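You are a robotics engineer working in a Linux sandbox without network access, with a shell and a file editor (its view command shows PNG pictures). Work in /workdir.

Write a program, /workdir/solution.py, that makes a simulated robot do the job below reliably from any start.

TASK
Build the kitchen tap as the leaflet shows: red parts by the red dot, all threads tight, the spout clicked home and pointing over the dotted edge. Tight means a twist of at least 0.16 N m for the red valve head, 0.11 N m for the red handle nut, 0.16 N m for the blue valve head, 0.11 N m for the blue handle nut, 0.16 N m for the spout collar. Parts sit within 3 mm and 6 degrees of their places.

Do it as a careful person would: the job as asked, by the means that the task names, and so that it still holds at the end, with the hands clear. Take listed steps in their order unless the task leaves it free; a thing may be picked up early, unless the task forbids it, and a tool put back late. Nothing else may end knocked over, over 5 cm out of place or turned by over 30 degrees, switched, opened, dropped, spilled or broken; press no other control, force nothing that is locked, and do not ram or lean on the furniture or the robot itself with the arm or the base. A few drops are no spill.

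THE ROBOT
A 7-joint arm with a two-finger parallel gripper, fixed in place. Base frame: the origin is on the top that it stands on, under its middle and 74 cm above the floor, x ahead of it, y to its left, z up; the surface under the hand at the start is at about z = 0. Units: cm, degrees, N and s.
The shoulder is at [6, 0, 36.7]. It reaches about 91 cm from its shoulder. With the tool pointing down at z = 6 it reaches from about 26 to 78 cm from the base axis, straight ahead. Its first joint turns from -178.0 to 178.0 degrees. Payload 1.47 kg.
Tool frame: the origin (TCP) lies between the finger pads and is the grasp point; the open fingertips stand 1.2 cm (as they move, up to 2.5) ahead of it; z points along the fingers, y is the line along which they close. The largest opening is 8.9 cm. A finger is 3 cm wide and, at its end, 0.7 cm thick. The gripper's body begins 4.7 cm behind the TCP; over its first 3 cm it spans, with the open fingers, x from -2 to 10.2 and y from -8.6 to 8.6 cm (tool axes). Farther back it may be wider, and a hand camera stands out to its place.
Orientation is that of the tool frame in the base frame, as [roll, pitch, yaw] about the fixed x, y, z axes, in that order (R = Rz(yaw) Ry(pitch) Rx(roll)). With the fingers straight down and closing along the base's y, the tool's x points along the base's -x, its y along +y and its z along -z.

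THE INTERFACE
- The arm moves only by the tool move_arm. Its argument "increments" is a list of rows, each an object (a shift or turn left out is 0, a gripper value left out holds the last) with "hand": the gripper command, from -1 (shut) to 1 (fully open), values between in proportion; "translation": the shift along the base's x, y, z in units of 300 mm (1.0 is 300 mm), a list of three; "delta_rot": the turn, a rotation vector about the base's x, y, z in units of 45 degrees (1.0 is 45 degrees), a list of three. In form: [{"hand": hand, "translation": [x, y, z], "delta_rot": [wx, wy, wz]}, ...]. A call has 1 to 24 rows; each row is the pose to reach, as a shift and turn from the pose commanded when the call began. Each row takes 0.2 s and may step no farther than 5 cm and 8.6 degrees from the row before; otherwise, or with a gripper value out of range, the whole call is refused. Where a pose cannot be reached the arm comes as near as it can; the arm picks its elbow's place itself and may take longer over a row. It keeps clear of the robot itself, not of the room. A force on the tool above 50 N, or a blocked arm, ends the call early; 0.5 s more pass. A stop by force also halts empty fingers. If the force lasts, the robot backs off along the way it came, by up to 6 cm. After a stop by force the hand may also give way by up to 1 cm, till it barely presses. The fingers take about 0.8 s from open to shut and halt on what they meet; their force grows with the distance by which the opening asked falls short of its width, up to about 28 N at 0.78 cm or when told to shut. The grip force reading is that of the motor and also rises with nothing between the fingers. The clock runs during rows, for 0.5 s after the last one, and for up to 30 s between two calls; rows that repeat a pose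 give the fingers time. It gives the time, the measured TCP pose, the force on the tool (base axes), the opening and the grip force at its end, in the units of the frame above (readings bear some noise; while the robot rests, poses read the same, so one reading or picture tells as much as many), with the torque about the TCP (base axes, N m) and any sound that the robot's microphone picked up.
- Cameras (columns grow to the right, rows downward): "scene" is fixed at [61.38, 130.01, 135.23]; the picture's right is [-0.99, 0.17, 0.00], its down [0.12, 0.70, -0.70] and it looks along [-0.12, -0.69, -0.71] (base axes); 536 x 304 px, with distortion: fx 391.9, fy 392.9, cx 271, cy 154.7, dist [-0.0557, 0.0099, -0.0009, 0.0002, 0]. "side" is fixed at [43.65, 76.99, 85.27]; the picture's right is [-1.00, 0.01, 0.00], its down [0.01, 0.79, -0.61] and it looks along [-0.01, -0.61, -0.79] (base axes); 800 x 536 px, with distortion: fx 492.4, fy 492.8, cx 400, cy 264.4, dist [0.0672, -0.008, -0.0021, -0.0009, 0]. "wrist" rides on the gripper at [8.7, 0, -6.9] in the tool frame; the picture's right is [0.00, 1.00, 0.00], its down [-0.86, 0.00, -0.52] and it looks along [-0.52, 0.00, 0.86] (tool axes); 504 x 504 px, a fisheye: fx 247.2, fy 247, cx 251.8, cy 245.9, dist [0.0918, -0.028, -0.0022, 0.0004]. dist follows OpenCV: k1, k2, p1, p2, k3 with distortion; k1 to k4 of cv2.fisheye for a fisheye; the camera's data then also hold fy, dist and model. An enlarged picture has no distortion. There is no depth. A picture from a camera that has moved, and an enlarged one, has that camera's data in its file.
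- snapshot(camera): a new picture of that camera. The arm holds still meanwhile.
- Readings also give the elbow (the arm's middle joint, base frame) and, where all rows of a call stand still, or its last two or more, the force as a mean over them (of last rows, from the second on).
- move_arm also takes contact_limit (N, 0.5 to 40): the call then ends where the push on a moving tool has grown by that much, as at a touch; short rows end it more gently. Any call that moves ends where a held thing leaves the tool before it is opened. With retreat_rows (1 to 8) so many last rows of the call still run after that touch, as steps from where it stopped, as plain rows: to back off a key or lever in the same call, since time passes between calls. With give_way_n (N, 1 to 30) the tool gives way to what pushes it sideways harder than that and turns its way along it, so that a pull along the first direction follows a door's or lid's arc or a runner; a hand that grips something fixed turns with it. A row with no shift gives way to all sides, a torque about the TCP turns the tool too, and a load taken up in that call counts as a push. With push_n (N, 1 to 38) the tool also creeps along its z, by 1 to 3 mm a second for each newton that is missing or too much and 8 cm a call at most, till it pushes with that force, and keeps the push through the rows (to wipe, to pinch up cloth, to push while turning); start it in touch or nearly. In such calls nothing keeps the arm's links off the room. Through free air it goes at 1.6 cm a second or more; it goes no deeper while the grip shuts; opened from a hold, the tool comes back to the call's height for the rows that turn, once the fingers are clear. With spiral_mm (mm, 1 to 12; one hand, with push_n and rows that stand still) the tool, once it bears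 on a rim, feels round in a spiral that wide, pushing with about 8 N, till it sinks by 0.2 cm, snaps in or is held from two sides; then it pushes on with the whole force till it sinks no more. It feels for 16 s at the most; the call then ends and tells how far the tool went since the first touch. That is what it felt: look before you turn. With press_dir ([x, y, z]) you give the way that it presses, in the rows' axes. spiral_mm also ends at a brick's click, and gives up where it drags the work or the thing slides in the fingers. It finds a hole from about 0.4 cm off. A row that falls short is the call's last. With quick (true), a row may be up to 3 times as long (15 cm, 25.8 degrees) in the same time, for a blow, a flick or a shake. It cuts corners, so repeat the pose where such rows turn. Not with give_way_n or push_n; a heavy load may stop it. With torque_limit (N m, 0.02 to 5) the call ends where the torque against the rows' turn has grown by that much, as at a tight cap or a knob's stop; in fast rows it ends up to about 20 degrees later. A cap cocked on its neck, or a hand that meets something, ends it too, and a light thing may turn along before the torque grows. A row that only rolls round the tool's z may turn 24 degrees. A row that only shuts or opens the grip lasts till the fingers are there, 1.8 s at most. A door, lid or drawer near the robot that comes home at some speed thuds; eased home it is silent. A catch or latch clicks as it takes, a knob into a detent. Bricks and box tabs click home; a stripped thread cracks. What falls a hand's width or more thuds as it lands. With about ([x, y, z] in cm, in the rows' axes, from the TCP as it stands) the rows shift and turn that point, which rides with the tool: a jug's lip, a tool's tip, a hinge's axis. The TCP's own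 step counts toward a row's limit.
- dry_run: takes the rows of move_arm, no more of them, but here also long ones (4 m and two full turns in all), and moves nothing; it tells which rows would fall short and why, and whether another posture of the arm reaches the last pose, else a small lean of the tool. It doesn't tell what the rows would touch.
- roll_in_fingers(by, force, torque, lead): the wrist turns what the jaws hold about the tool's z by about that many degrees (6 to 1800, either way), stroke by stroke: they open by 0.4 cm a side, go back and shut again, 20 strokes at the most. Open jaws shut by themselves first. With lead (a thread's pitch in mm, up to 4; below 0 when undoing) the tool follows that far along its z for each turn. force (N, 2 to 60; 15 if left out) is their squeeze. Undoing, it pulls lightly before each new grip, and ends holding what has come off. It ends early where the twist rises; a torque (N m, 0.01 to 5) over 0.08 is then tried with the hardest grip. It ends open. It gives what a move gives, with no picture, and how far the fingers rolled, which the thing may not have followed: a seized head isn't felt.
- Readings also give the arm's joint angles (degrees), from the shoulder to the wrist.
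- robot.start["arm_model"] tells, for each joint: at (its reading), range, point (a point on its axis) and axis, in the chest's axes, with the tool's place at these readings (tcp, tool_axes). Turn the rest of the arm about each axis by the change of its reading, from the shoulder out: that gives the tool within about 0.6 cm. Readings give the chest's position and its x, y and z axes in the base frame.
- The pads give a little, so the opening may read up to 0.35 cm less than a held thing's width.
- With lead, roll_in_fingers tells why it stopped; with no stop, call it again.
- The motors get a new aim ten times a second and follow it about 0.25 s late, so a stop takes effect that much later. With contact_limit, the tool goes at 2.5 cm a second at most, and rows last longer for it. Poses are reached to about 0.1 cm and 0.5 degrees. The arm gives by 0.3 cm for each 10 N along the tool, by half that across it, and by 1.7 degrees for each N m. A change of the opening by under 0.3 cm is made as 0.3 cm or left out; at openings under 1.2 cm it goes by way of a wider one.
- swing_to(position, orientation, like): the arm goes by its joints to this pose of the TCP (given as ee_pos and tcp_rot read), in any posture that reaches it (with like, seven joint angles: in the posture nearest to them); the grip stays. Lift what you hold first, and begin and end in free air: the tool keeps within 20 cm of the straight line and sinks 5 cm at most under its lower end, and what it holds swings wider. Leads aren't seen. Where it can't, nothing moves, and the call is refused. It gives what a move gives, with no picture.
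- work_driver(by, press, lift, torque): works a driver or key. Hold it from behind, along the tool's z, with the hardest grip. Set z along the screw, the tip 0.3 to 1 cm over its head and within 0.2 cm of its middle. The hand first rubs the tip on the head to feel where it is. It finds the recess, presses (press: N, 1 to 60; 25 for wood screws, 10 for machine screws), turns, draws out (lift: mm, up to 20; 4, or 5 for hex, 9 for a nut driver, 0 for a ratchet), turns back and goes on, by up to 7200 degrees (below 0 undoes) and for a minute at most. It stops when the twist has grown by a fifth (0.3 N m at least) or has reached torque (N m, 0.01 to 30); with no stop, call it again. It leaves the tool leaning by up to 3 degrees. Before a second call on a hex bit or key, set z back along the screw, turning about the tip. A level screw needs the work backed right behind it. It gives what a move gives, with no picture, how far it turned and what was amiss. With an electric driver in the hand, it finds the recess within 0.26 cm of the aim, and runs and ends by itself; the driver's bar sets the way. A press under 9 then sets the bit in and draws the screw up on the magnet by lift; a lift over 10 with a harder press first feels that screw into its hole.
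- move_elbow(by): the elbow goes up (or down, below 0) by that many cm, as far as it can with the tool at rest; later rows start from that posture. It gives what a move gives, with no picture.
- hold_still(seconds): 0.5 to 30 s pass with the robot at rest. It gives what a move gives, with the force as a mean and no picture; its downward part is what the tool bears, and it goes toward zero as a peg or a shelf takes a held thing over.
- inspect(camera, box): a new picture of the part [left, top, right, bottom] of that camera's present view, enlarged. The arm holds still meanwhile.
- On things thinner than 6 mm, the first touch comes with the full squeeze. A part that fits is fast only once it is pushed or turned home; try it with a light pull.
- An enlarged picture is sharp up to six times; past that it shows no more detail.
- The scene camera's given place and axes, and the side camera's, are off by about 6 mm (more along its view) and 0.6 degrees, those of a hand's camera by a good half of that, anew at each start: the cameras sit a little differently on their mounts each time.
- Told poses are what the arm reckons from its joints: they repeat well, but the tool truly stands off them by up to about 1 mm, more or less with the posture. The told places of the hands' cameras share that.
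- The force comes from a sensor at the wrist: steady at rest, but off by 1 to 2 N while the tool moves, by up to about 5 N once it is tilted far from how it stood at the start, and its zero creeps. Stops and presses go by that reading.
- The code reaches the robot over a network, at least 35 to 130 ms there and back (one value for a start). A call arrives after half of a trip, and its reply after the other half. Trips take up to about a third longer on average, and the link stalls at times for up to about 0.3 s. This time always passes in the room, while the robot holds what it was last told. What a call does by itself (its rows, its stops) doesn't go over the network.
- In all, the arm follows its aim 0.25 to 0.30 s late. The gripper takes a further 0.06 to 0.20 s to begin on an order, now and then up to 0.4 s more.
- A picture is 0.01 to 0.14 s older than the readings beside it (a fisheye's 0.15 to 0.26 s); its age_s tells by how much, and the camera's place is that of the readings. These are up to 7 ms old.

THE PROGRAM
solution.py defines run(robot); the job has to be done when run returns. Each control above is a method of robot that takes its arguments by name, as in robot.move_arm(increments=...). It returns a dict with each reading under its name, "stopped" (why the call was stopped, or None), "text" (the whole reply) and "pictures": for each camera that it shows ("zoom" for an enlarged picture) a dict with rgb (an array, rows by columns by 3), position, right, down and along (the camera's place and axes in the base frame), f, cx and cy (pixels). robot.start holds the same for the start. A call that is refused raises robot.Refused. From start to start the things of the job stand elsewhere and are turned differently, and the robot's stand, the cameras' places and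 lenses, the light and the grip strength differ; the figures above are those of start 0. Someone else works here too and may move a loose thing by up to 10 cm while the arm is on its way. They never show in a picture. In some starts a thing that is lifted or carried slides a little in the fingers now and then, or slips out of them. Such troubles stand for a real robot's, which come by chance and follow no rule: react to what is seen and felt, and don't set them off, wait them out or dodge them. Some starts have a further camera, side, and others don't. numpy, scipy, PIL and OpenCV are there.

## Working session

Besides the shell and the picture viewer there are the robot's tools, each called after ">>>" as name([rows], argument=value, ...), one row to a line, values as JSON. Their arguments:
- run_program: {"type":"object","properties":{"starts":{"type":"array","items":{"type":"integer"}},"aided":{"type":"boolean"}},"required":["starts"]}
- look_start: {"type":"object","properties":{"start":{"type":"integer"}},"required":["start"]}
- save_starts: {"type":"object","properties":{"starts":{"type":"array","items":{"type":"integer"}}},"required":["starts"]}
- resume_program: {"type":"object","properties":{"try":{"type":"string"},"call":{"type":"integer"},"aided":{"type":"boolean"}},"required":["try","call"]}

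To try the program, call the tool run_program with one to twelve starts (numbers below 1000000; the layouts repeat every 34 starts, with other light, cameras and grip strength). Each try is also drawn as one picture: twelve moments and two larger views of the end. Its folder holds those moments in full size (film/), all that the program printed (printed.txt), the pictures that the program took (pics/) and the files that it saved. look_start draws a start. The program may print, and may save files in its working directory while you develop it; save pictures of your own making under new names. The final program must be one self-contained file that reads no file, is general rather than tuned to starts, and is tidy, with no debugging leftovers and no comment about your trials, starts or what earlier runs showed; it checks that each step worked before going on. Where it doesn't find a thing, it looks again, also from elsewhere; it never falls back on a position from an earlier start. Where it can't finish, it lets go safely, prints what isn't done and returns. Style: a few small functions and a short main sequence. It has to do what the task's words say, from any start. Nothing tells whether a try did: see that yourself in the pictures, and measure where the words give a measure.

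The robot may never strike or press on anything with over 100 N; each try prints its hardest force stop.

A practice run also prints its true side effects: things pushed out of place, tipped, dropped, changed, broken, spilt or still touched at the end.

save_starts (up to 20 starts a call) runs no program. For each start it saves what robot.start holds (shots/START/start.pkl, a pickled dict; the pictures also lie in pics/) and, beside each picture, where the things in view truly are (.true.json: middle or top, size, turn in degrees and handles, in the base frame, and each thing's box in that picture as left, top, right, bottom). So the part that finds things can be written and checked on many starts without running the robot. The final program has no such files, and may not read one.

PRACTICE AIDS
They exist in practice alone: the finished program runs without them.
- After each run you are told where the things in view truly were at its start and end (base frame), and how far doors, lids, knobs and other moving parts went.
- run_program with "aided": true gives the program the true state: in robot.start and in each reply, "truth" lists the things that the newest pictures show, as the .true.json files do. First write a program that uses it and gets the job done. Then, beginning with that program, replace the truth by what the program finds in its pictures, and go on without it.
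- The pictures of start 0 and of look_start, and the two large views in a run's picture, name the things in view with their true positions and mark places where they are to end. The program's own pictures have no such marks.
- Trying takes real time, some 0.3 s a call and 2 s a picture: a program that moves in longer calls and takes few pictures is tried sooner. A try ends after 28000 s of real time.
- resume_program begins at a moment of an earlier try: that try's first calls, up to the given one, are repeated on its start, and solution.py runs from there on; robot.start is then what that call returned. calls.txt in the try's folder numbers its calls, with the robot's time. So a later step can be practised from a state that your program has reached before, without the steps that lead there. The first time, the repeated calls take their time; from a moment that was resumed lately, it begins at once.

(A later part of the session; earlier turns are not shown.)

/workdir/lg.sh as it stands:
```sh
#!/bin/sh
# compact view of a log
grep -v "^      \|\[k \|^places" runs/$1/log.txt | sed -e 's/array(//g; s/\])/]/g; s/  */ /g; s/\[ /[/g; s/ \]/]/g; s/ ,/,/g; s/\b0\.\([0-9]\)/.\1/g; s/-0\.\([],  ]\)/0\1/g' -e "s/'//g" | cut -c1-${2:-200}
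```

>>> run_program(starts=[84,105,110,111,112,118,101,85,88,89])

```text
start 84: the program ran to its end; ended at 730 s after 669 calls; force stops 0; side effects: none; picture: runs/028_start84/film.png
truly, at the start (base frame, cm): chrome rosette middle [21.1, 17.5, 0.6], turned 152.0 degrees; fibre gasket middle [17.0, 7.2, 2.2], turned -90.0 degrees; chrome rosette middle [35.2, -10.9, 1.8], turned 10.0 degrees; fibre gasket middle [17.0, -0.3, 2.2], turned -90.0 degrees; chrome rosette middle [34.2, 18.5, 0.6], turned -169.0 degrees; fibre gasket middle [17.0, -7.8, 2.2], turned -90.0 degrees; valve plunger middle [26.7, 1.5, 3.1], turned -36.0 degrees; chrome shroud middle [21.1, -32.3, 2.8], turned -177.0 degrees; cross handle middle [25.0, -51.2, 2.0], turned -90.0 degrees; valve plunger middle [21.0, 2.1, 3.1], turned 82.0 degrees; chrome shroud middle [42.4, -55.1, 2.0], turned 96.0 degrees; cross handle middle [25.0, -60.2, 2.0], turned -90.0 degrees; red valve head middle [17.2, -19.2, 1.3], turned -178.0 degrees; red handle nut middle [35.3, -64.0, 2.0], turned -89.0 degrees; blue valve head middle [25.0, -9.5, 4.5], turned -90.0 degrees; blue handle nut middle [17.3, -58.2, 2.0], turned -90.0 degrees
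truly, at the end (base frame, cm): chrome rosette middle [21.1, 17.5, 0.6], turned 152.0 degrees; fibre gasket middle [17.0, 7.2, 2.2], turned -90.0 degrees; chrome rosette middle [35.2, -10.9, 1.8], turned 10.0 degrees; fibre gasket middle [17.0, -0.3, 2.2], turned -90.0 degrees; chrome rosette middle [34.2, 18.5, 0.6], turned -169.0 degrees; fibre gasket middle [17.0, -7.8, 2.2], turned -90.0 degrees; valve plunger middle [26.7, 1.5, 3.1], turned -36.0 degrees; chrome shroud middle [21.1, -32.3, 2.8], turned -177.0 degrees; cross handle middle [25.0, -51.2, 2.0], turned -90.0 degrees; valve plunger middle [21.0, 2.1, 3.1], turned 82.0 degrees; chrome shroud middle [42.4, -55.1, 2.0], turned 96.0 degrees; cross handle middle [25.0, -60.2, 2.0], turned -90.0 degrees; red valve head middle [17.2, -19.2, 1.3], turned -178.0 degrees; red handle nut middle [31.8, -21.5, 9.0], turned -43.0 degrees; blue valve head middle [25.0, -9.5, 4.5], turned -90.0 degrees; blue handle nut middle [17.3, -58.2, 2.0], turned -90.0 degrees
Trying again: the red nut has come off the tap
Looking for the red nut again
Looking for the red nut again
Looking for the red nut again
Looking for the red nut again
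Cannot finish: the red nut is nowhere to be seen. Not done: red nut by the red dot, spout in the middle.

start 105: the program ran to its end; ended at 2197 s after 1522 calls; force stops 0; side effects: none; picture: runs/028_start105/film.png
truly, at the start (base frame, cm): chrome rosette middle [50.0, 39.1, 0.6], turned -115.0 degrees; fibre gasket middle [52.5, 28.4, 2.2], turned -135.0 degrees; chrome rosette middle [69.7, 26.1, 0.6], turned -83.0 degrees; fibre gasket middle [47.2, 23.1, 2.2], turned -135.0 degrees; chrome rosette middle [53.6, 5.5, 1.8], turned -41.0 degrees; fibre gasket middle [41.9, 17.8, 2.2], turned -135.0 degrees; valve plunger middle [46.6, 17.1, 3.1], turned -110.0 degrees; chrome shroud middle [20.3, -25.4, 4.0], turned -136.0 degrees; cross handle middle [14.7, -20.4, 2.0], turned -136.0 degrees; valve plunger middle [53.3, 17.1, 3.1], turned 126.0 degrees; chrome shroud middle [18.4, -32.7, 4.0], turned -8.0 degrees; cross handle middle [8.3, -26.6, 2.0], turned -136.0 degrees; red valve head middle [37.2, 8.0, 1.3], turned -28.0 degrees; red handle nut middle [-1.8, -33.5, 2.0], turned -148.0 degrees; blue valve head middle [49.7, 11.0, 2.3], turned -2.0 degrees; blue handle nut middle [4.3, -19.7, 2.0], turned -136.0 degrees
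truly, at the end (base frame, cm): chrome rosette middle [43.3, -2.2, 5.3], turned -161.0 degrees; fibre gasket middle [30.5, -14.9, 7.3], turned 165.0 degrees; chrome rosette middle [30.5, -14.9, 5.3], turned -132.0 degrees; fibre gasket middle [36.9, -8.6, 7.2], turned -169.0 degrees; chrome rosette middle [37.0, -8.6, 5.3], turned -24.0 degrees; fibre gasket middle [43.2, -2.2, 7.3], turned -165.0 degrees; valve plunger middle [30.6, -14.9, 7.8], turned -171.0 degrees; chrome shroud middle [30.5, -15.0, 8.6], turned -105.0 degrees; cross handle middle [30.6, -14.9, 12.3], turned -45.0 degrees; valve plunger middle [43.3, -2.2, 7.8], turned 111.0 degrees; chrome shroud middle [43.3, -2.2, 8.6], turned 67.0 degrees; cross handle middle [43.3, -2.2, 12.3], turned 45.0 degrees; red valve head middle [43.2, -2.2, 10.7], turned -26.0 degrees; red handle nut middle [43.2, -2.2, 13.9], turned -52.0 degrees; blue valve head middle [30.5, -14.9, 10.7], turned -59.0 degrees; blue handle nut middle [30.5, -14.9, 13.9], turned -112.0 degrees
Trying again: the arm did not get there
The rosette has slipped out
Trying again: the gasket has slid in the fingers
BUILT

start 110: the program ran to its end; ended at 2039 s after 2055 calls; force stops 4, the hardest at 69 N; side effects: none; picture: runs/028_start110/film.png
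truly, at the start (base frame, cm): chrome rosette middle [57.8, 13.3, 1.8], turned -95.0 degrees; fibre gasket middle [52.5, 28.4, 2.2], turned -135.0 degrees; chrome rosette middle [66.7, 27.3, 0.6], turned -28.0 degrees; fibre gasket middle [47.2, 23.1, 2.2], turned -135.0 degrees; chrome rosette middle [29.3, 3.4, 0.6], turned -109.0 degrees; fibre gasket middle [41.9, 17.8, 2.2], turned -135.0 degrees; valve plunger middle [52.6, 22.6, 3.1], turned -5.0 degrees; chrome shroud middle [36.6, -21.8, 2.8], turned -149.0 degrees; cross handle middle [16.8, -18.5, 2.0], turned -135.0 degrees; valve plunger middle [50.6, 15.2, 3.1], turned -135.0 degrees; chrome shroud middle [-3.6, -31.6, 2.8], turned 13.0 degrees; cross handle middle [10.5, -24.9, 2.0], turned -135.0 degrees; red valve head middle [35.1, 15.1, 1.1], turned -30.0 degrees; red handle nut middle [25.0, -34.9, 0.8], turned 162.0 degrees; blue valve head middle [46.3, 11.0, 4.5], turned -135.0 degrees; blue handle nut middle [6.4, -18.0, 2.0], turned -135.0 degrees
truly, at the end (base frame, cm): chrome rosette middle [43.5, -1.9, 5.3], turned -107.0 degrees; fibre gasket middle [52.5, 28.4, 2.2], turned -135.0 degrees; chrome rosette middle [30.2, -13.9, 5.3], turned -96.0 degrees; fibre gasket middle [32.3, -17.6, 4.9], turned -102.0 degrees; chrome rosette middle [36.8, -7.8, 5.3], turned -143.0 degrees; fibre gasket middle [15.7, -37.7, 1.0], turned 33.0 degrees; valve plunger middle [29.8, -13.8, 7.9], turned -66.0 degrees; chrome shroud middle [36.6, -21.8, 2.8], turned -149.0 degrees; cross handle middle [16.7, -18.5, 2.0], turned -136.0 degrees; valve plunger middle [43.4, -1.7, 7.8], turned -151.0 degrees; chrome shroud middle [-3.6, -31.6, 2.8], turned 13.0 degrees; cross handle middle [10.2,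 -24.8, 2.0], turned -136.0 degrees; red valve head middle [35.1, 15.1, 1.1], turned -30.0 degrees; red handle nut middle [25.0, -34.9, 0.8], turned 162.0 degrees; blue valve head middle [46.3, 11.0, 4.5], turned -135.0 degrees; blue handle nut middle [6.3, -17.9, 2.0], turned -136.0 degrees
Trying again: the rosette does not go on
Looking for the plunger again
Looking for the plunger again
Trying again: the arm did not get there
The plunger has slipped out
Looking for the plunger again
Trying again: the gasket has slid in the fingers
The gasket has slipped out over its socket
Trying again: the gasket has come off the tap
Trying again: the arm did not get there
Trying again: the fingers did not close on the gasket
The gasket has slipped out over its socket
Trying again: the gasket has come off the tap
Trying again: the hand does not get at the gasket
Looking for the gasket again
Trying again: the gasket does not go on
Cannot finish: there is no room to set the gasket down. Not done: gasket by the blue dot, gasket in the middle, gasket by the red dot, collar in the middle, blue head by the blue dot, red head by the red dot, shroud by the blue dot, shroud by the red dot, handle by the blue dot, handle by the red dot, blue nut by the blue dot, red nut by the red dot, spout in the middle.

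start 111: the program ran to its end; ended at 2100 s after 1402 calls; force stops 0; side effects: none; picture: runs/028_start111/film.png
truly, at the start (base frame, cm): chrome rosette middle [74.4, 22.3, 0.6], turned -25.0 degrees; fibre gasket middle [52.5, 28.4, 2.2], turned -135.0 degrees; chrome rosette middle [66.5, 28.2, 0.6], turned -10.0 degrees; fibre gasket middle [47.2, 23.1, 2.2], turned -135.0 degrees; chrome rosette middle [33.2, 10.3, 0.6], turned 139.0 degrees; fibre gasket middle [41.9, 17.8, 2.2], turned -135.0 degrees; valve plunger middle [53.5, 20.7, 3.1], turned 28.0 degrees; chrome shroud middle [30.4, -28.7, 2.8], turned -125.0 degrees; cross handle middle [16.8, -18.5, 2.0], turned -135.0 degrees; valve plunger middle [48.4, 19.1, 3.1], turned -132.0 degrees; chrome shroud middle [17.2, -28.8, 4.0], turned -135.0 degrees; cross handle middle [10.5, -24.9, 2.0], turned -135.0 degrees; red valve head middle [61.5, 23.2, 2.3], turned 90.0 degrees; red handle nut middle [13.9, -33.4, 2.0], turned -129.0 degrees; blue valve head middle [46.3, 11.0, 4.5], turned -135.0 degrees; blue handle nut middle [6.4, -18.0, 2.0], turned -135.0 degrees
truly, at the end (base frame, cm): chrome rosette middle [30.6, -15.0, 5.3], turned -68.0 degrees; fibre gasket middle [30.6, -15.0, 7.3], turned 166.0 degrees; chrome rosette middle [36.9, -8.6, 5.3], turned -54.0 degrees; fibre gasket middle [36.9, -8.6, 7.3], turned -180.0 degrees; chrome rosette middle [43.3, -2.3, 5.3], turned 124.0 degrees; fibre gasket middle [43.3, -2.3, 7.3], turned -165.0 degrees; valve plunger middle [43.3, -2.3, 7.8], turned -2.0 degrees; chrome shroud middle [30.5, -15.0, 8.6], turned -88.0 degrees; cross handle middle [30.5, -15.0, 12.3], turned -15.0 degrees; valve plunger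 middle [30.5, -15.0, 7.8], turned 167.0 degrees; chrome shroud middle [43.3, -2.3, 8.6], turned -72.0 degrees; cross handle middle [43.3, -2.3, 12.3], turned -136.0 degrees; red valve head middle [43.3, -2.3, 10.7], turned 8.0 degrees; red handle nut middle [43.3, -2.3, 13.9], turned 164.0 degrees; blue valve head middle [30.5, -15.0, 10.7], turned 5.0 degrees; blue handle nut middle [30.5, -15.0, 13.9], turned -108.0 degrees
Trying again: the arm did not get there
The shroud has slipped out
BUILT

start 112: the program ran to its end; ended at 2214 s after 1466 calls; force stops 0; side effects: none; picture: runs/028_start112/film.png
truly, at the start (base frame, cm): chrome rosette middle [4.2, 70.1, 0.6], turned 170.0 degrees; fibre gasket middle [17.0, 67.2, 2.2], turned -90.0 degrees; chrome rosette middle [11.0, 40.2, 0.6], turned -150.0 degrees; fibre gasket middle [17.0, 59.7, 2.2], turned -90.0 degrees; chrome rosette middle [33.0, 51.2, 1.8], turned -90.0 degrees; fibre gasket middle [17.0, 52.2, 2.2], turned -90.0 degrees; valve plunger middle [29.4, 61.0, 3.1], turned -153.0 degrees; chrome shroud middle [39.8, -5.9, 3.3], turned 97.0 degrees; cross handle middle [25.1, 5.7, 2.0], turned -91.0 degrees; valve plunger middle [29.5, 56.9, 3.1], turned 66.0 degrees; chrome shroud middle [36.3, 6.8, 4.0], turned 102.0 degrees; cross handle middle [24.9, -3.3, 2.0], turned -91.0 degrees; red valve head middle [21.8, 42.3, 1.1], turned 16.0 degrees; red handle nut middle [42.8, 17.9, 0.8], turned -43.0 degrees; blue valve head middle [24.0, 54.0, 2.3], turned 34.0 degrees; blue handle nut middle [17.2, -1.1, 2.0], turned -91.0 degrees
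truly, at the end (base frame, cm): chrome rosette middle [32.2, 39.1, 5.3], turned 138.0 degrees; fibre gasket middle [32.2, 21.0, 7.3], turned -121.0 degrees; chrome rosette middle [32.2, 30.1, 5.3], turned 165.0 degrees; fibre gasket middle [32.2, 39.0, 7.3], turned -107.0 degrees; chrome rosette middle [32.2, 21.1, 5.3], turned -105.0 degrees; fibre gasket middle [32.2, 30.0, 7.3], turned -120.0 degrees; valve plunger middle [32.2, 21.0, 7.8], turned 176.0 degrees; chrome shroud middle [32.2, 39.1, 8.6], turned 158.0 degrees; cross handle middle [32.2, 39.0, 12.3], turned -90.0 degrees; valve plunger middle [32.2, 39.0, 7.8], turned 51.0 degrees; chrome shroud middle [32.2, 21.0, 8.6], turned 132.0 degrees; cross handle middle [32.1, 21.0, 12.3], turned -90.0 degrees; red valve head middle [32.2, 39.0, 10.7], turned -24.0 degrees; red handle nut middle [32.2, 39.0, 13.9], turned -26.0 degrees; blue valve head middle [32.2, 21.0, 10.7], turned 21.0 degrees; blue handle nut middle [32.2, 21.0, 13.9], turned 160.0 degrees
Trying again: the blue nut is no longer where it was
Looking for the blue nut again
BUILT

start 118: the program ran to its end; ended at 2706 s after 1899 calls; force stops 0; side effects: none; picture: runs/028_start118/film.png
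truly, at the start (base frame, cm): chrome rosette middle [21.1, 17.5, 0.6], turned 152.0 degrees; fibre gasket middle [17.0, 7.2, 2.2], turned -90.0 degrees; chrome rosette middle [35.2, -10.9, 1.8], turned 10.0 degrees; fibre gasket middle [17.0, -0.3, 2.2], turned -90.0 degrees; chrome rosette middle [34.2, 18.5, 0.6], turned -169.0 degrees; fibre gasket middle [17.0, -7.8, 2.2], turned -90.0 degrees; valve plunger middle [26.7, 1.5, 3.1], turned -36.0 degrees; chrome shroud middle [21.1, -32.3, 2.8], turned -177.0 degrees; cross handle middle [25.0, -51.2, 2.0], turned -90.0 degrees; valve plunger middle [21.0, 2.1, 3.1], turned 82.0 degrees; chrome shroud middle [42.4, -55.1, 2.0], turned 96.0 degrees; cross handle middle [25.0, -60.2, 2.0], turned -90.0 degrees; red valve head middle [17.2, -19.2, 1.3], turned -178.0 degrees; red handle nut middle [35.3, -64.0, 2.0], turned -89.0 degrees; blue valve head middle [25.0, -9.5, 4.5], turned -90.0 degrees; blue handle nut middle [17.3, -58.2, 2.0], turned -90.0 degrees
truly, at the end (base frame, cm): chrome rosette middle [32.2, -30.1, 5.3], turned 61.0 degrees; fibre gasket middle [32.2, -21.1, 7.3], turned -120.0 degrees; chrome rosette middle [32.2, -39.0, 5.3], turned -8.0 degrees; fibre gasket middle [32.2, -30.1, 7.2], turned 137.0 degrees; chrome rosette middle [32.2, -21.1, 5.3], turned 120.0 degrees; fibre gasket middle [32.1, -39.0, 7.3], turned -120.0 degrees; valve plunger middle [32.2, -39.0, 7.8], turned -96.0 degrees; chrome shroud middle [32.2, -39.0, 8.6], turned 137.0 degrees; cross handle middle [32.1, -21.0, 12.3], turned -90.0 degrees; valve plunger middle [32.2, -21.0, 7.8], turned 22.0 degrees; chrome shroud middle [32.1, -21.0, 8.6], turned 90.0 degrees; cross handle middle [32.2, -39.0, 12.3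], turned 0.0 degrees; red valve head middle [32.1, -21.0, 10.7], turned 50.0 degrees; red handle nut middle [35.3, -64.0, 2.0], turned -89.0 degrees; blue valve head middle [32.2, -39.0, 10.7], turned 60.0 degrees; blue handle nut middle [32.2, -39.0, 13.9], turned -84.0 degrees
Trying again: the arm did not get there
The gasket has slipped out
Trying again: the fingers did not close on the gasket
Trying again: the gasket has slid in the fingers
Trying again: the arm did not get there
The gasket has slipped out
The shroud is not home yet
Trying again: the fingers met something on their way to the red nut
Trying again: the fingers met something on their way to the red nut
Trying again: the fingers met something on their way to the red nut
Trying again: the fingers met something on their way to the red nut
Trying again: the fingers met something on their way to the red nut
Trying again: the fingers met something on their way to the red nut
Trying again: the fingers met something on their way to the red nut
Trying again: the fingers met something on their way to the red nut
Trying again: the fingers met something on their way to the red nut
Trying again: the fingers met something on their way to the red nut
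Trying again: the fingers met something on their way to the red nut
Trying again: the fingers met something on their way to the red nut
Trying again: the fingers met something on their way to the red nut
Trying again: the fingers met something on their way to the red nut
Trying again: the fingers met something on their way to the red nut
Trying again: the fingers met something on their way to the red nut
Cannot finish: the red nut could not be fitted. Not done: red nut by the red dot, spout in the middle.

start 101: the program ran to its end; ended at 768 s after 699 calls; force stops 0; side effects: none; picture: runs/028_start101/film.png
truly, at the start (base frame, cm): chrome rosette middle [8.6, 62.2, 0.6], turned -1.0 degrees; fibre gasket middle [17.0, 52.2, 2.2], turned -90.0 degrees; chrome rosette middle [16.5, 18.7, 0.6], turned 42.0 degrees; fibre gasket middle [17.0, 44.7, 2.2], turned -90.0 degrees; chrome rosette middle [33.3, 53.6, 1.8], turned 60.0 degrees; fibre gasket middle [17.0, 37.2, 2.2], turned -90.0 degrees; valve plunger middle [29.0, 45.9, 3.1], turned 155.0 degrees; chrome shroud middle [34.5, -18.5, 4.0], turned 179.0 degrees; cross handle middle [25.0, -6.2, 2.0], turned -90.0 degrees; valve plunger middle [27.9, 40.3, 3.1], turned 169.0 degrees; chrome shroud middle [40.0, -25.6, 3.3], turned 96.0 degrees; cross handle middle [25.0, -15.2, 2.0], turned -90.0 degrees; red valve head middle [5.9, 32.1, 1.3], turned 180.0 degrees; red handle nut middle [38.7, -9.6, 1.3], turned 151.0 degrees; blue valve head middle [25.0, 35.5, 4.5], turned -90.0 degrees; blue handle nut middle [17.3, -13.2, 2.0], turned -90.0 degrees
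truly, at the end (base frame, cm): chrome rosette middle [32.2, 15.0, 5.3], turned -60.0 degrees; fibre gasket middle [17.0, 52.2, 2.2], turned -90.0 degrees; chrome rosette middle [7.3, 15.8, 0.6], turned 45.0 degrees; fibre gasket middle [17.0, 44.7, 2.2], turned -90.0 degrees; chrome rosette middle [32.3, 6.0, 5.3], turned 16.0 degrees; fibre gasket middle [17.0, 37.2, 2.2], turned -90.0 degrees; valve plunger middle [29.0, 45.9, 3.1], turned 155.0 degrees; chrome shroud middle [34.5, -18.5, 4.0], turned 179.0 degrees; cross handle middle [25.0, -6.2, 2.0], turned -90.0 degrees; valve plunger middle [27.9, 40.3, 3.1], turned 169.0 degrees; chrome shroud middle [40.0, -25.6, 3.3], turned 96.0 degrees; cross handle middle [25.0, -15.2, 2.0], turned -90.0 degrees; red valve head middle [5.9, 32.1, 1.3], turned 180.0 degrees; red handle nut middle [38.7, -9.6, 1.3], turned 151.0 degrees; blue valve head middle [25.0, 35.5, 4.5], turned -90.0 degrees; blue handle nut middle [17.3, -13.2, 2.0], turned -90.0 degrees
Trying again: the rosette is no longer where it was
Looking for the rosette again
Looking for the rosette again
Looking for the rosette again
Looking for the rosette again
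Cannot finish: the rosette is nowhere to be seen. Not done: rosette by the red dot, plunger by the blue dot, plunger by the red dot, gasket by the blue dot, gasket in the middle, gasket by the red dot, collar in the middle, blue head by the blue dot, red head by the red dot, shroud by the blue dot, shroud by the red dot, handle by the blue dot, handle by the red dot, blue nut by the blue dot, red nut by the red dot, spout in the middle.

start 85: the program ran to its end; ended at 3884 s after 3870 calls; force stops 0; side effects: none; picture: runs/028_start85/film.png
truly, at the start (base frame, cm): chrome rosette middle [34.1, 36.2, 1.8], turned 48.0 degrees; fibre gasket middle [17.0, 52.2, 2.2], turned -90.0 degrees; chrome rosette middle [33.0, 44.7, 1.8], turned -90.0 degrees; fibre gasket middle [17.0, 44.7, 2.2], turned -90.0 degrees; chrome rosette middle [0.2, 50.4, 0.6], turned 172.0 degrees; fibre gasket middle [17.0, 37.2, 2.2], turned -90.0 degrees; valve plunger middle [27.0, 46.5, 3.1], turned -58.0 degrees; chrome shroud middle [32.5, -5.7, 4.0], turned -90.0 degrees; cross handle middle [25.0, -6.2, 2.0], turned -90.0 degrees; valve plunger middle [21.3, 47.7, 3.1], turned 97.0 degrees; chrome shroud middle [34.7, -17.4, 4.0], turned -119.0 degrees; cross handle middle [25.0, -15.2, 2.0], turned -90.0 degrees; red valve head middle [28.3, 58.6, 1.6], turned 170.0 degrees; red handle nut middle [37.1, -7.4, 2.0], turned 93.0 degrees; blue valve head middle [23.7, 34.8, 2.3], turned 15.0 degrees; blue handle nut middle [17.3, -13.2, 2.0], turned -90.0 degrees
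truly, at the end (base frame, cm): chrome rosette middle [32.3, 15.0, 5.3], turned 31.0 degrees; fibre gasket middle [32.3, 6.1, 7.3], turned -150.0 degrees; chrome rosette middle [32.2, 6.1, 5.3], turned -120.0 degrees; fibre gasket middle [32.2, 24.0, 7.3], turned -120.0 degrees; chrome rosette middle [32.2, 24.1, 5.3], turned 127.0 degrees; fibre gasket middle [32.2, 15.0, 7.2], turned -160.0 degrees; valve plunger middle [32.3, 6.0, 7.8], turned -105.0 degrees; chrome shroud middle [32.3, 6.1, 8.6], turned -60.0 degrees; cross handle middle [32.2, 24.0, 12.3], turned -1.0 degrees; valve plunger middle [32.2, 24.1, 7.8], turned 67.0 degrees; chrome shroud middle [32.1, 24.0, 8.6], turned -11.0 degrees; cross handle middle [32.2, 6.0, 12.3], turned -93.0 degrees; red valve head middle [32.2, 24.0, 10.7], turned -115.0 degrees; red handle nut middle [32.2, 24.0, 13.9], turned 141.0 degrees; blue valve head middle [32.2, 6.0, 10.7], turned -38.0 degrees; blue handle nut middle [32.2, 6.0, 13.9], turned -30.0 degrees
Trying again: the gasket does not go on
Trying again: the arm did not get there
The shroud has slipped out
The spout is not home yet
The spout is not home yet
The spout is not home yet
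Trying again: the spout does not go home
Trying again: the spout's foot is not to be seen
Trying again: the spout's foot is not to be seen
Trying again: the spout's foot is not to be seen
Trying again: the spout's foot is not to be seen
Trying again: the spout's foot is not to be seen
Looking for the spout again
Trying again: the boards, the leaflet and the spout are not all to be seen
Looking for the spout again
Trying again: the boards, the leaflet and the spout are not all to be seen
Looking for the spout again
Trying again: the boards, the leaflet and the spout are not all to be seen
Looking for the spout again
Trying again: the boards, the leaflet and the spout are not all to be seen
Looking for the spout again
Trying again: the boards, the leaflet and the spout are not all to be seen
Looking for the spout again
Trying again: the boards, the leaflet and the spout are not all to be seen
Looking for the spout again
Trying again: the boards, the leaflet and the spout are not all to be seen
Looking for the spout again
Trying again: the boards, the leaflet and the spout are not all to be seen
Looking for the spout again
Trying again: the boards, the leaflet and the spout are not all to be seen
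Looking for the spout again
Trying again: the boards, the leaflet and the spout are not all to be seen
Cannot finish: the spout could not be fitted. Not done: spout in the middle.

start 88: the program ran to its end; ended at 4699 s after 4618 calls; force stops 0; side effects: tap swan on the floor; picture: runs/028_start88/film.png
truly, at the start (base frame, cm): chrome rosette middle [30.7, 18.0, 0.6], turned -122.0 degrees; fibre gasket middle [17.0, 7.2, 2.2], turned -90.0 degrees; chrome rosette middle [33.0, -0.3, 1.8], turned -90.0 degrees; fibre gasket middle [17.0, -0.3, 2.2], turned -90.0 degrees; chrome rosette middle [33.0, -8.8, 1.8], turned -90.0 degrees; fibre gasket middle [17.0, -7.8, 2.2], turned -90.0 degrees; valve plunger middle [25.1, -4.8, 3.1], turned -55.0 degrees; chrome shroud middle [42.0, -59.0, 2.0], turned 95.0 degrees; cross handle middle [25.0, -51.2, 2.0], turned -90.0 degrees; valve plunger middle [21.1, -0.9, 3.1], turned -89.0 degrees; chrome shroud middle [40.9, -50.9, 2.8], turned -9.0 degrees; cross handle middle [25.0, -60.2, 2.0], turned -90.0 degrees; red valve head middle [33.6, 6.0, 2.3], turned -24.0 degrees; red handle nut middle [18.1, -24.3, 0.8], turned 45.0 degrees; blue valve head middle [25.0, -9.5, 4.5], turned -90.0 degrees; blue handle nut middle [17.3, -58.2, 2.0], turned -90.0 degrees
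truly, at the end (base frame, cm): chrome rosette middle [32.2, -21.0, 5.3], turned 163.0 degrees; fibre gasket middle [32.2, -21.0, 7.3], turned -166.0 degrees; chrome rosette middle [32.2, -39.1, 5.3], turned -121.0 degrees; fibre gasket middle [32.2, -30.0, 7.2], turned 150.0 degrees; chrome rosette middle [32.2, -30.1, 5.3], turned -121.0 degrees; fibre gasket middle [32.2, -39.0, 7.3], turned -120.0 degrees; valve plunger middle [32.2, -21.0, 7.8], turned -116.0 degrees; chrome shroud middle [32.3, -21.1, 8.6], turned -12.0 degrees; cross handle middle [32.2, -21.0, 12.3], turned -91.0 degrees; valve plunger middle [32.2, -39.1, 7.8], turned -148.0 degrees; chrome shroud middle [32.2, -39.0, 8.6], turned -13.0 degrees; cross handle middle [32.2, -39.0, 12.3], turned 0.0 degrees; red valve head middle [32.2, -21.0, 10.7], turned 45.0 degrees; red handle nut middle [32.2, -21.0, 13.9], turned 47.0 degrees; blue valve head middle [32.2, -39.0, 10.7], turned 60.0 degrees; blue handle nut middle [32.2, -39.0, 13.9], turned -88.0 degrees
The gasket has slipped out over its socket
Trying again: the gasket has come off the tap
Trying again: the gasket has slid in the fingers
The spout is not home yet
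The spout is not home yet
The spout is not home yet
Trying again: the spout does not go home
Trying again: the arm did not get there
The spout has slipped out
Trying again: the boards, the leaflet and the spout are not all to be seen
Looking for the spout again
Trying again: the boards, the leaflet and the spout are not all to be seen
Looking for the spout again
Trying again: the boards, the leaflet and the spout are not all to be seen
Looking for the spout again
Trying again: the boards, the leaflet and the spout are not all to be seen
Looking for the spout again
Trying again: the boards, the leaflet and the spout are not all to be seen
Looking for the spout again
Trying again: the boards, the leaflet and the spout are not all to be seen
Looking for the spout again
Trying again: the boards, the leaflet and the spout are not all to be seen
Looking for the spout again
Trying again: the boards, the leaflet and the spout are not all to be seen
Looking for the spout again
Trying again: the boards, the leaflet and the spout are not all to be seen
Looking for the spout again
Trying again: the boards, the leaflet and the spout are not all to be seen
Looking for the spout again
Trying again: the boards, the leaflet and the spout are not all to be seen
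Looking for the spout again
Trying again: the boards, the leaflet and the spout are not all to be seen
Looking for the spout again
Trying again: the boards, the leaflet and the spout are not all to be seen
Looking for the spout again
Trying again: the boards, the leaflet and the spout are not all to be seen
Cannot finish: the spout could not be fitted. Not done: spout in the middle.

start 89: the program ran to its end; ended at 1942 s after 1286 calls; force stops 0; side effects: none; picture: runs/028_start89/film.png
truly, at the start (base frame, cm): chrome rosette middle [29.9, 56.1, 0.6], turned 140.0 degrees; fibre gasket middle [17.0, 47.2, 2.2], turned -90.0 degrees; chrome rosette middle [33.2, 41.7, 1.8], turned 92.0 degrees; fibre gasket middle [17.0, 39.7, 2.2], turned -90.0 degrees; chrome rosette middle [34.5, 31.9, 1.8], turned -2.0 degrees; fibre gasket middle [17.0, 32.2, 2.2], turned -90.0 degrees; valve plunger middle [26.9, 42.2, 3.1], turned 21.0 degrees; chrome shroud middle [41.4, 4.4, 2.8], turned 106.0 degrees; cross handle middle [25.0, -11.2, 2.0], turned -90.0 degrees; valve plunger middle [25.0, 36.5, 3.1], turned -90.0 degrees; chrome shroud middle [39.9, -20.5, 2.8], turned 8.0 degrees; cross handle middle [25.0, -20.2, 2.0], turned -90.0 degrees; red valve head middle [19.1, 55.5, 1.3], turned -19.0 degrees; red handle nut middle [21.2, 7.5, 0.8], turned 170.0 degrees; blue valve head middle [25.0, 30.5, 4.5], turned -90.0 degrees; blue handle nut middle [17.3, -18.2, 2.0], turned -90.0 degrees
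truly, at the end (base frame, cm): chrome rosette middle [32.2, 19.1, 5.3], turned 96.0 degrees; fibre gasket middle [32.2, 10.0, 7.3], turned -150.0 degrees; chrome rosette middle [32.2, 1.0, 5.3], turned 32.0 degrees; fibre gasket middle [32.2, 1.0, 7.3], turned -164.0 degrees; chrome rosette middle [32.3, 10.0, 5.3], turned -31.0 degrees; fibre gasket middle [32.2, 19.0, 7.3], turned -135.0 degrees; valve plunger middle [32.2, 19.0, 7.8], turned -8.0 degrees; chrome shroud middle [32.2, 1.0, 8.6], turned 106.0 degrees; cross handle middle [32.2, 0.9, 12.3], turned 0.0 degrees; valve plunger middle [32.3, 1.0, 7.8], turned -150.0 degrees; chrome shroud middle [32.2, 19.0, 8.6], turned 69.0 degrees; cross handle middle [32.2, 19.0, 12.3], turned 90.0 degrees; red valve head middle [32.2, 19.0, 10.7], turned -56.0 degrees; red handle nut middle [32.2, 19.0, 13.9], turned 19.0 degrees; blue valve head middle [32.2, 1.0, 10.7], turned 37.0 degrees; blue handle nut middle [32.2, 1.0, 13.9], turned -74.0 degrees
BUILT
```

```bash
cd /workdir; ./lg.sh 028_start110 200 | head -75
```

```text
 swing from [-59.8 -14.3 36.4 130.5 9.4 61.4 151.] to [0. -19. 0. 127.23 0. 71.77 0.] room 30.54 30.54
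tap seen .48
tap [36.94 -8.03 0] 43.87 .58 6 16 mount [.41 .52 -.46] [.84 -1.24 1.2]
sheets [([-7.45, -38.63], .07), ([26.04, -8.24], .31), ([63.7, -21.16], .12), ([-13.94, -69.94], -.0), ([43.45, -68.88], .0)]
spout .35
== rosette -1 clock 74.4 real 410
 examined rosette [46.71 4.85 .73] [(rosette, .3, 3, .8), (rosette, .2, 8, .9), (collar, .13, 8, 1.22), (shroud, .13, 98, 2.68)]
 bedded 3.55 [.05 -.04 -.01] .3 .31
 last look [66.52 27.73 .55] moved [.01 -.02 -.03] .16 .18 hold [0 0. 1.74] tool [66.56 24.59 2.29 .97 -.15 5.7] True
 gripped 5.59 26.8 off [.01 .02 .08] F [-.4 0. 2.5]
 in hand ([0., 0., -.03], [0, 0., 0.], .14) ([.54, .02, -.89], [-1., -3., 0], .21) SLID
 peck [0. 0.] height 9.07 off [.08 -.06] F [-1.9 1.5 6.9]
 peck [.11 0.] height 9.06 off [.15 -.04] F [-1.9 1.5 7.2]
 peck [-.09 .06] height 9.05 off [-.03 .07] F [-.9 .5 6.2]
 peck [.03 -.1] height 9.03 off [.1 -.15] F [-2.1 1.8 9.4]
 peck [.03 .1] height 9.05 off [.11 .08] F [-1. .7 6.1]
 peck [-.09 -.06] height 9.01 off [-.08 -.18] F [-1. 1. 6.2]
 peck [.19 0.] height 9.05 off [.24 -.04] F [-.7 2.2 6.2]
 peck [.03 .19] height 9.01 off [.08 .14] F [-1.2 1.7 9.7]
 peck [-.18 .06] height 8.99 off [-.15 .02] F [-1.7 -1. 6.8]
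 peck [-.1 -.16] height 8.95 off [.01 -.24] F [-.6 -.4 7.3]
 peck [.15 -.12] height 9.01 off [.24 -.17] F [-1.2 .7 5.9]
 peck [.15 .12] height 9.01 off [.22 .06] F [-2. -.8 6.1]
 peck [-.09 .16] height 8.97 off [-.07 .12] F [-2.9 -.3 7.5]
 peck [-.18 -.06] height 8.92 off [-.23 -.09] F [-1.7 1.5 6.9]
 peck [.03 -.19] height 8.97 off [.1 -.18] F [-1.9 1.5 6.9]
 peck [.28 0.] height 9.02 off [.32 -.13] F [-1.8 .8 6.2]
 peck [.16 .23] height 9.04 off [.22 .18] F [-1. 1.1 6.3]
 peck [-.1 .26] height 8.98 off [-.08 .28] F [-1.5 1.8 7.6]
 peck [-.27 .07] height 8.89 off [-.3 .04] F [-3.1 -1.4 6.8]
 peck [-.21 -.19] height 8.83 off [-.13 -.26] F [-1.6 .2 5.7]
 peck [.03 -.28] height 8.8 off [.04 -.36] F [-1.4 -.1 5.8]
 peck [.25 -.13] height 8.94 off [.27 -.14] F [-2.7 1.4 7.6]
 peck [.25 .13] height 8.97 off [.23 .06] F [-3.5 -.6 7.3]
 peck [.03 .28] height 8.91 off [.01 .19] F [-2.3 .5 6.4]
 peck [-.21 .19] height 8.85 off [-.2 .12] F [-2.1 .7 6.7]
 peck [-.27 -.07] height 8.77 off [-.27 -.07] F [-3.1 -.6 6.5]
 peck [-.1 -.26] height 8.7 off [-.07 -.3] F [-1.4 .1 5.5]
 peck [.16 -.23] height 8.61 off [.17 -.38] F [-2.3 -1.6 6.]
TROUBLE the rosette does not go on [-19.7, -4.5, -11.9, 169.5, -1.9, 12.1, 1.8]
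 in hand ([-.02, -.01, .04], [0, 2., 0], .16) ([-.4, -.05, .12], [-1., 25., 0.], .22) 
 set down [-.07 -.02 -.35] at [-26.29 -3.59 2.5] .37
 swing from [-34.1 -21.4 -25.3 127.4 -9.4 72. 9.6] to [-63.34 -30.47 0. 135.93 0. 74.55 0.] room 7.98 7.98
 examined rosette [-26.29 -3.59 2.5] [(rosette, .26, 8, 1.17), (shroud, .13, 96, 1.47), (shroud, .16, 94, 1.14)]
 bedded 8.13 [.03 -.03 -.04] .26 .34
 last look [20.45 -27.89 1.78] moved [-.11 .02 .02] .79 .79 hold [0 0 1.74] tool [31.4 -62.65 3.53 .69 -.31 2.82] True
 gripped 5.59 26.3 off [.02 -.02 0.] F [0. .1 .1]
 in hand ([0., -.03, -.01], [0., 0., 0], .11) ([.47, .01, -.83], [1., -28., 0.], .24) SLID
 peck [0. 0.] height 7.58 off [-.21 -.37] F [-1.5 -3.1 5.9]
 peck [.11 0.] height 7.78 off [.15 -.24] F [-5. -2.4 11.7]
 peck [-.09 .06] height 7.74 off [-.05 -.18] F [-3.1 -6.6 10.7]
 peck [.03 -.1] height 7.76 off [.01 -.19] F [-7.1 -9.2 11.3]
 peck [.03 .1] height 8.06 off [.03 -.15] F [-5.3 -14.6 3.7]
 peck [-.09 -.06] height 8.47 off [.01 -.13] F [-3.2 -15.8 3.3]
 peck [.19 0.] height 8.79 off [.23 -.13] F [-3.3 -.4 11.4]
 peck [.03 .19] height 8.8 off [.08 .12] F [-1.8 -1. 8.5]
 peck [-.18 .06] height 8.76 off [-.13 .04] F [0. .4 8.4]
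 peck [-.1 -.16] height 7.69 off [-.08 -.18] F [-1.2 -.1 7.9]
 peck [.15 -.12] height 7.74 off [.16 -.23] F [-3.2 -4.4 5.9]
 peck [.15 .12] height 7.68 off [.13 -.23] F [-4.8 -9.2 6.8]
 peck [-.09 .16] height 7.8 off [-.05 -.16] F [-1.7 -13.7 5.2]
 peck [-.18 -.06] height 8.1 off [-.11 -.1] F [-.2 -13.9 3.4]
 peck [.03 -.19] height 7.82 off [-.02 -.1] F [-5.6 -10.3 10.4]
 peck [.28 0.] height 7.85 off [.04 -.11] F [-12. -13.1 6.1]
 peck [.16 .23] height 8.21 off [.1 -.04] F [-16.6 -17.7 7.]
 peck [-.1 .26] height 8.56 off [.2 .17] F [-5.8 -16.4 5.2]
 peck [-.27 .07] height 7.01 off [-.1 -.11] F [2.3 -1.3 6.4]
 peck [-.21 -.19] height 6.95 off [-.13 -.12] F [-1.1 .2 7.2]
 peck [.03 -.28] height 6.25 off [-.04 -.21] F [-3.7 2.9 5.6]
 felt rosette 4.67 off [-.04 .01] open 4.0
== rosette 0 clock 419.9 real 808
 swing from [30.3 -31.5 -49.2 125.9 -23.9 77.3 22.6] to [12.76 -31. 0. 136.28 0. 74.72 0.] room 7.52 7.52
 examined rosette [3.87 14.79 .59] [(rosette, .43, 2, 1.55), (rosette, .43, 2, 1.56), (shroud, .16, 91, 2.12), (shroud, .2, 95, 2.02)]
 bedded 2.32 [-.09 -.02 -.19] .43 .42
 last look [29.02 3.67 .61] moved [0 -.12 .05] .77 .76 hold [0. 0 1.74] tool [23.29 8.99 2.36 1.07 -.58 6.39] True
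```

```bash
cd /workdir; ./lg.sh 028_start118 250 | sed -n '/== red nut/,$p' | head -24; ./lg.sh 028_start84 250 | sed -n '/== red nut/,$p' | head -14
```

```text
== red nut 1 clock 2208.3 real 2721
 swing from [-25.4 -1.6 -30.3 109.7 -.7 71.8 6.6] to [-65.27 25. 0. 75.1 0. 79.9 0.] room 20.09 21.98
 examined red nut [-34.08 -3.26 2.14] [(red nut, .37, 1, .18)]
 bedded 1.06 [-.01 .01 -.03] .37 .4
 last look [35.36 -64.05 2.03] moved [0 .01 .01] .42 .44 hold [0. .91 2.03] tool [69.63 -65.06 4.06 -19.36 -41.82 -24.96] False
 met [-.95 .29 4.19] [-.09 .19 -.28] [-.8 -.4 -.2] [.01, -.06, .11] stopped in row 8: the arm was blocked (hand on something outside); the commanded pose is now the measured one the wrist leant on something, up to 72 N hardest press of base, trunk or
TROUBLE the fingers met something on their way to the red nut [-26.3, 62.7, -36.3, 105.5, 15.2, -14.2, 38.3]
 swing from [-14.8 23.9 -59.5 89.5 20.7 78.6 13.4] to [-65.37 25. 0. 75.1 0. 79.9 0.] room 21.38 22.79
 examined red nut [-34.02 -3.09 2.03] [(red nut, .41, 0, .06)]
 bedded .53 [-.01 .01 -.03] .41 .4
 last look [35.36 -64.04 2.08] moved [0 .01 .03] .45 .46 hold [0. .88 2.] tool [69.65 -65.07 4.08 -19.33 -41.8 -24.98] False
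 met [-.5 .78 3.25] [.35 .3 -.63] [-.9 -.4 -.4] [-.03, -.07, .12] stopped in row 9: the arm was blocked (hand on something outside); the commanded pose is now the measured one the wrist leant on something, up to 57 N hardest press of base, trunk or a
TROUBLE the fingers met something on their way to the red nut [-27.0, 64.8, -35.5, 103.3, 16.6, -14.8, 37.4]
 swing from [-14.8 23.9 -59.5 89.8 20.8 78.6 13.] to [-65.37 25. 0. 75.1 0. 79.9 0.] room 21.4 22.87
 examined red nut [-34.01 -3.1 2.08] [(red nut, .42, 0, .01)]
 bedded .58 [-.01 0. -.03] .42 .41
 last look [35.35 -64.04 2.07] moved [0 .01 .02] .43 .46 hold [0. .88 2.] tool [69.64 -65.08 4.07 -19.32 -41.84 -24.99] False
 met [-.96 .36 4.35] [.02 .27 -.24] [-1.1 -.4 -.6] [-.03, -.08, .14] stopped in row 8: the arm was blocked (hand on something outside); the commanded pose is now the measured one the wrist leant on something, up to 57 N hardest press of base, trunk o
TROUBLE the fingers met something on their way to the red nut [-26.1, 62.5, -36.4, 105.7, 15.5, -14.3, 38.2]
 swing from [-14.7 23.9 -59.7 89.6 20.9 78.5 13.3] to [-65.38 25. 0. 75.1 0. 79.9 0.] room 21.43 22.89
 examined red nut [-34.01 -3.08 2.07] [(red nut, .39, 0, .04), (red nut, .28, 20, .42)]
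 bedded .24 [-.01 .01 -.03] .39 .38
 last look [35.35 -64.04 2.02] moved [-.01 .02 .01] .36 .45 hold [0. .92 2.04] tool [69.61 -65.06 4.06 -19.29 -41.83 -24.99] False
 met [-1.12 1.01 4.18] [.34 .38 -.36] [-.6 -.6 -.6] [-.03, -.05, .1] stopped in row 8: the arm was blocked (hand on something outside); the commanded pose is now the measured one the wrist leant on something, up to 75 N hardest press of base, trunk o
== red nut 1 clock 82.4 real 407
 examined red nut [-33.99 -3.2 1.91] [(red nut, .44, 0, .16), (red nut, .32, 26, .55), (rosette, .16, 31, .44), (rosette, .13, 17, .4)]
 bedded .3 [0. 0 0] .44 .44
 last look [35.3 -64.02 2.01] moved [0. -.01 .01] .44 .45 hold [0. .69 2.16] tool [69.78 -65.18 4.17 -19.28 -41.88 -24.82] False
 gripped 2.19 28.0 off [-.02 0. .01] F [.1 .8 -.8]
 in hand ([.09, .02, -.07], [0, -1., 0], .55) ([-.15, -.03, .26], [0, 1., 0], .42) 
 set down [.01 -.09 .12] at [-29.79 -2.39 2.11] .18
 swing from [-115.3 26. 64. 89.7 -23.7 79.3 10.8] to [-64.43 25. 0. 75.1 0. 79.9 0.] room 22.45 24.81
 examined red nut [-29.79 -2.39 2.11] [(red nut, .55, 0, .1), (red nut, .45, 25, .51)]
 bedded .4 [0. 0. -.01] .55 .55
 last look [34.63 -59.8 2.02] moved [0. 0 .02] .49 .49 hold [0. 0. 1.97] tool [66.31 -64.42 3.99 0. .35 4.41] True
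 gripped 2.19 27.7 off [-.03 0. .08] F [.1 .3 -.5]
 in hand ([.04, .08, 0.], [0, 0., 0.], .53) ([-.23, .02, .31], [0., 0., 0.], .41) 
 peck [0. 0.] height 13.03 off [.03 -.01] F [.2 .2 -.7]
```

```bash
cd /workdir; ./lg.sh 028_start85 230 | sed -n '/== spout/,$p' | head -70
```

```text
== spout 0 clock 2246.6 real 2906
 examined spout [-38.43 -1.11 14.64] [(spout, .42, 2, .28)]
 last look [33.43 -23.17 14.66] moved [0. -.02 0.] .08 .08 hold [2.13 0 5.28] tool [34.16 -42.65 19.87 -14.51 12.59 44.8] True
 gripped 1.76 27.5 off [0 -.03 0.] F [-.3 -1. -.2]
 spout in hand [2.09 -.48 -1.4] .38
 peck [0. 0.] height 6.73 off [.02 .03] F [-1.9 -1.4 4.3]
 push [32.51 15.05 5.86] [-1.5 -1.1 12.2] 
 push [32.63 15.11 5.84] [-.6 -.9 16.5] 
 push [32.86 15.16 5.84] [-.7 -.7 21.2] 
 push [33.01 15.24 5.84] [.3 -.9 25.2] 
 push [33.21 15.35 5.79] [.6 -.3 28.9] 
 push [33.28 15.36 5.67] [1.2 -.2 29.1] 
 push [33.51 15.31 5.44] [1.6 -.4 28.5] 
 push [33.53 15.35 5.32] [2.6 -.2 28.8] 
 push [33.39 15.29 5.05] [2. -.3 27.9] 
 push [33.39 15.35 4.87] [2.4 -.2 28.7] 
 push [33.5 15.29 4.64] [2. -.2 28.7] 
 push [33.53 15.33 4.51] [2. -.4 28.7] 
 push [33.47 15.29 4.31] [2.4 -.1 29.] 
 push [33.5 15.34 4.03] [2.3 -.3 27.9] 
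 push [33.53 15.28 3.9] [2.9 0. 29.] 
 push [33.58 15.42 3.75] [3.1 .1 29.6] 
 push [33.74 15.38 3.54] [3.4 0. 29.2] 
 push [33.68 15.36 3.32] [3.7 .5 28.2] 
 push [33.78 15.36 3.16] [4.3 .1 28.2] 
 push [33.84 15.44 2.97] [4.3 .1 28.8] 
 push [33.82 15.4 2.74] [4.2 .4 27.8] 
 push [33.76 15.33 2.35] [5.2 .3 25.6] 
 push [33.81 15.35 2.3] [4.7 -.1 27.] 
 push [33.82 15.32 2.03] [5. .4 25.3] 
 push [33.95 15.37 1.95] [5.7 .2 28.2] 
 pulled .42 [-.7 -1.1 -1.8]
 spout in hand [2.12 -.35 -1.96] .38
 peck [0. 0.] height 5.79 off [.01 .01] F [-.8 -2. -1.8]
 push [32.99 15.08 1.22] [3.8 -1. 13.1] 
 push [33.16 15.1 1.13] [5.3 -.7 15.2] 
 push [33.32 15.15 1.06] [7. -.2 17.9] 
 pulled .47 [-1.1 -1.7 -2.2]
 spout in hand [1.98 -.26 -2.61] .36
 peck [0. 0.] height 5.82 off [-.01 -.02] F [-1.5 -2. -2.1]
 pulled .45 [-1.8 -1.8 -1.6]
TROUBLE the spout does not go home [9.4, 7.7, 11.6, 119.4, 11.5, 100.3, 19.6]
 swing from [12.1 -20.2 16.8 127.6 6.2 71.8 26.9] to [-41.72 -24.61 0. 131.73 0. 72.87 -43.5] room 1.25 1.92
 spout in hand [.52 -.18 -.91] .24
TROUBLE the spouts foot is not to be seen [-33.6, 17.5, 9.0, 115.1, -25.4, 92.7, -16.5]
 spout in hand [.52 -.18 -.91] .23
TROUBLE the spouts foot is not to be seen [-33.6, 17.5, 9.0, 115.1, -25.4, 92.7, -16.5]
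 spout in hand [.52 -.18 -.91] .23
TROUBLE the spouts foot is not to be seen [-33.6, 17.5, 9.0, 115.1, -25.4, 92.7, -16.5]
 spout in hand [.5 -.13 -.88] .23
TROUBLE the spouts foot is not to be seen [-33.6, 17.5, 9.0, 115.1, -25.4, 92.7, -16.5]
 spout in hand [.5 -.13 -.88] .22
TROUBLE the spouts foot is not to be seen [-33.6, 17.5, 9.0, 115.1, -25.4, 92.7, -16.5]
 spout in hand [.5 -.13 -.88] .27
 peck [0. 0.] height 1.13 off [.04 .04] F [-1.8 -2.2 -1.8]
 examined spout [-38.43 -1.45 14.67] [(spout, .08, 2, 1.33)]
spout .19
spout .21
spout .15
TROUBLE the boards, the leaflet and the spout are not all to be seen [98.2, 24.9, 2.5, 75.1, -1.0, 79.9, -24.7]
spout .19
spout .21
spout .15
TROUBLE the boards, the leaflet and the spout are not all to be seen [-112.9, -30.8, -3.2, 136.1, -1.5, 74.8, -23.5]
spout .13
spout .2
spout .17
TROUBLE the boards, the leaflet and the spout are not all to be seen [97.8, 25.2, 3.1, 74.8, -1.4, 80.2, -24.1]
spout .15
spout .21
```

```bash
cd /workdir; ./lg.sh 028_start88 230 | sed -n '/== spout/,$p' | head -60; ./lg.sh 028_start89 230 | sed -n '/== spout/,$p' | head -40
```

```text
== spout 0 clock 2098.4 real 2619
 examined spout [-38.64 8.33 14.88] [(spout, .31, 4, .66)]
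 last look [23.34 -68.18 14.77] moved [0 -.01 0.] .01 .02 hold [2.02 0 5.23] tool [71.19 -73.96 19.86 23.82 -5.67 -108.1] True
 gripped 1.73 27.8 off [.04 -.01 -.03] F [-.2 -.8 -.1]
 spout in hand [1.94 -.4 -1.7] .37
 peck [0. 0.] height 5.77 off [-.02 .03] F [-.2 -.4 -1.6]
 pulled .46 [.2 -.4 -1.4]
 spout in hand [1.09 0 -1.21] .39
 peck [0. 0.] height 5.78 off [-.03 .02] F [0. -.5 -1.3]
 pulled .43 [.1 -.2 -1.6]
 spout in hand [-.28 .05 .33] .34
 peck [0. 0.] height 5.81 off [.02 .02] F [-.2 -.4 -1.2]
 pulled .47 [-.2 -.5 -1.9]
TROUBLE the spout does not go home [-35.5, 11.2, -1.0, 112.1, -22.9, 90.5, -29.3]
 short stopped in row 18: the held thing left the tool; the commanded pose is now the measured one 
TROUBLE the arm did not get there [-77.4, 51.5, -16.0, 62.8, 55.3, 74.3, 75.2]
 swing from [-47.8 16.3 -31.8 90.4 8.8 75.7 101.6] to [-83.31 25. 0. 75.1 0. 79.9 25.] room 31.04 31.04
spout .24
spout .09
spout .16
spout .21
spout .12
spout .17
 swing from [76.1 -29.7 1.9 135.5 1. 74.2 -25.7] to [100. -31. 0. 136.28 0. 74.72 -25.] room 2.92 12.1
spout .19
spout .18
spout .24
TROUBLE the boards, the leaflet and the spout are not all to be seen [97.3, -31.1, 2.3, 136.3, 1.1, 74.7, -26.0]
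 swing from [97.3 -31.1 2.3 136.3 1.1 74.7 -26.] to [30.1 -31. 0. 136.28 0. 74.72 25.] room 2.81 2.81
spout .24
spout .1
spout .15
spout .24
spout .12
spout .19
 swing from [93.2 -31.1 2.3 136.3 1.1 74.7 -.9] to [100. -31. 0. 136.28 0. 74.72 -25.] room 2.92 4.47
 swing from [98.1 -31.1 1.6 136.4 .8 74.6 -25.5] to [78.37 -29.7 0. 135.4 0. 74.3 -25.] room 2.84 2.84
spout .22
spout .18
spout .2
TROUBLE the boards, the leaflet and the spout are not all to be seen [-97.0, 25.1, -1.4, 75.0, .6, 80.0, -25.1]
spout .25
spout .09
spout .15
spout .22
spout .1
spout .19
 swing from [76.2 -29.7 1.9 135.5 .8 74.1 -25.7] to [100. -31. 0. 136.28 0. 74.72 -25.] room 2.92 12.04
spout .18
spout .17
spout .22
TROUBLE the boards, the leaflet and the spout are not all to be seen [97.3, -31.2, 2.0, 136.4, 1.2, 74.7, -26.3]
 swing from [97.3 -31.2 2. 136.4 1.2 74.7 -26.3] to [30.1 -31. 0. 136.28 0. 74.72 25.] room 2.95 2.95
spout .23
spout .11
spout .17
spout .21
spout .13
spout .2
 swing from [93. -30.9 2.3 136.2 1.4 74.9 -1.1] to [100. -31. 0. 136.28 0. 74.72 -25.] room 2.92 4.66
== spout 0 clock 1867.6 real 2433
 examined spout [-38.43 -1.12 14.65] [(spout, .34, 2, .06)]
 last look [33.31 -28.43 14.67] moved [0 .01 -.01] .1 .1 hold [2.13 0 5.28] tool [37.84 -48.67 19.87 -14.28 12.46 48.58] True
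 gripped 1.73 28.0 off [-.04 -.09 -.03] F [.1 .3 -.2]
 spout in hand [-.03 -.09 .01] .78
 peck [0. 0.] height 5.96 off [0 -.06] F [-1. -.4 5.1]
 push [32.31 10.04 5.95] [-3.4 -.3 14.6] 
 push [32.01 9.95 5.7] [-8.9 -3.8 18.4] heard: snap
 pulled .0 [4.3 .8 -9.5]
== aim clock 1930.2 real 2498
 spout points -.2 [-.01 .03 -.02] .42 .47
== end clock 1939.4 real 2505
```

```bash
cd /workdir; for s in 85 88 89; do grep -A12 '== spout' runs/028_start$s/log.txt | grep '\[k' | head -4 | tr '\n' ' '; echo; done; ls runs/028_start85/k | tail -30 | grep jpg | tr '\n' ' '; ls runs/028_start88/k | tail -14 | grep jpg| tr '\n' ' '
```

```text
   [k 103 ]    [k 104 ]    [k 105 ] 
   [k 92 ]    [k 93 ]    [k 94 ]    [k 95 ] 
   [k 84 ]    [k 85 ]    [k 86 ] 
101.jpg 102.jpg 103.jpg 104.jpg 105.jpg 106.jpg 107.jpg 108.jpg 109.jpg 110.jpg 111.jpg 112.jpg 113.jpg 114.jpg 115.jpg 090.jpg 091.jpg 092.jpg 093.jpg 094.jpg 095.jpg 096.jpg 
```

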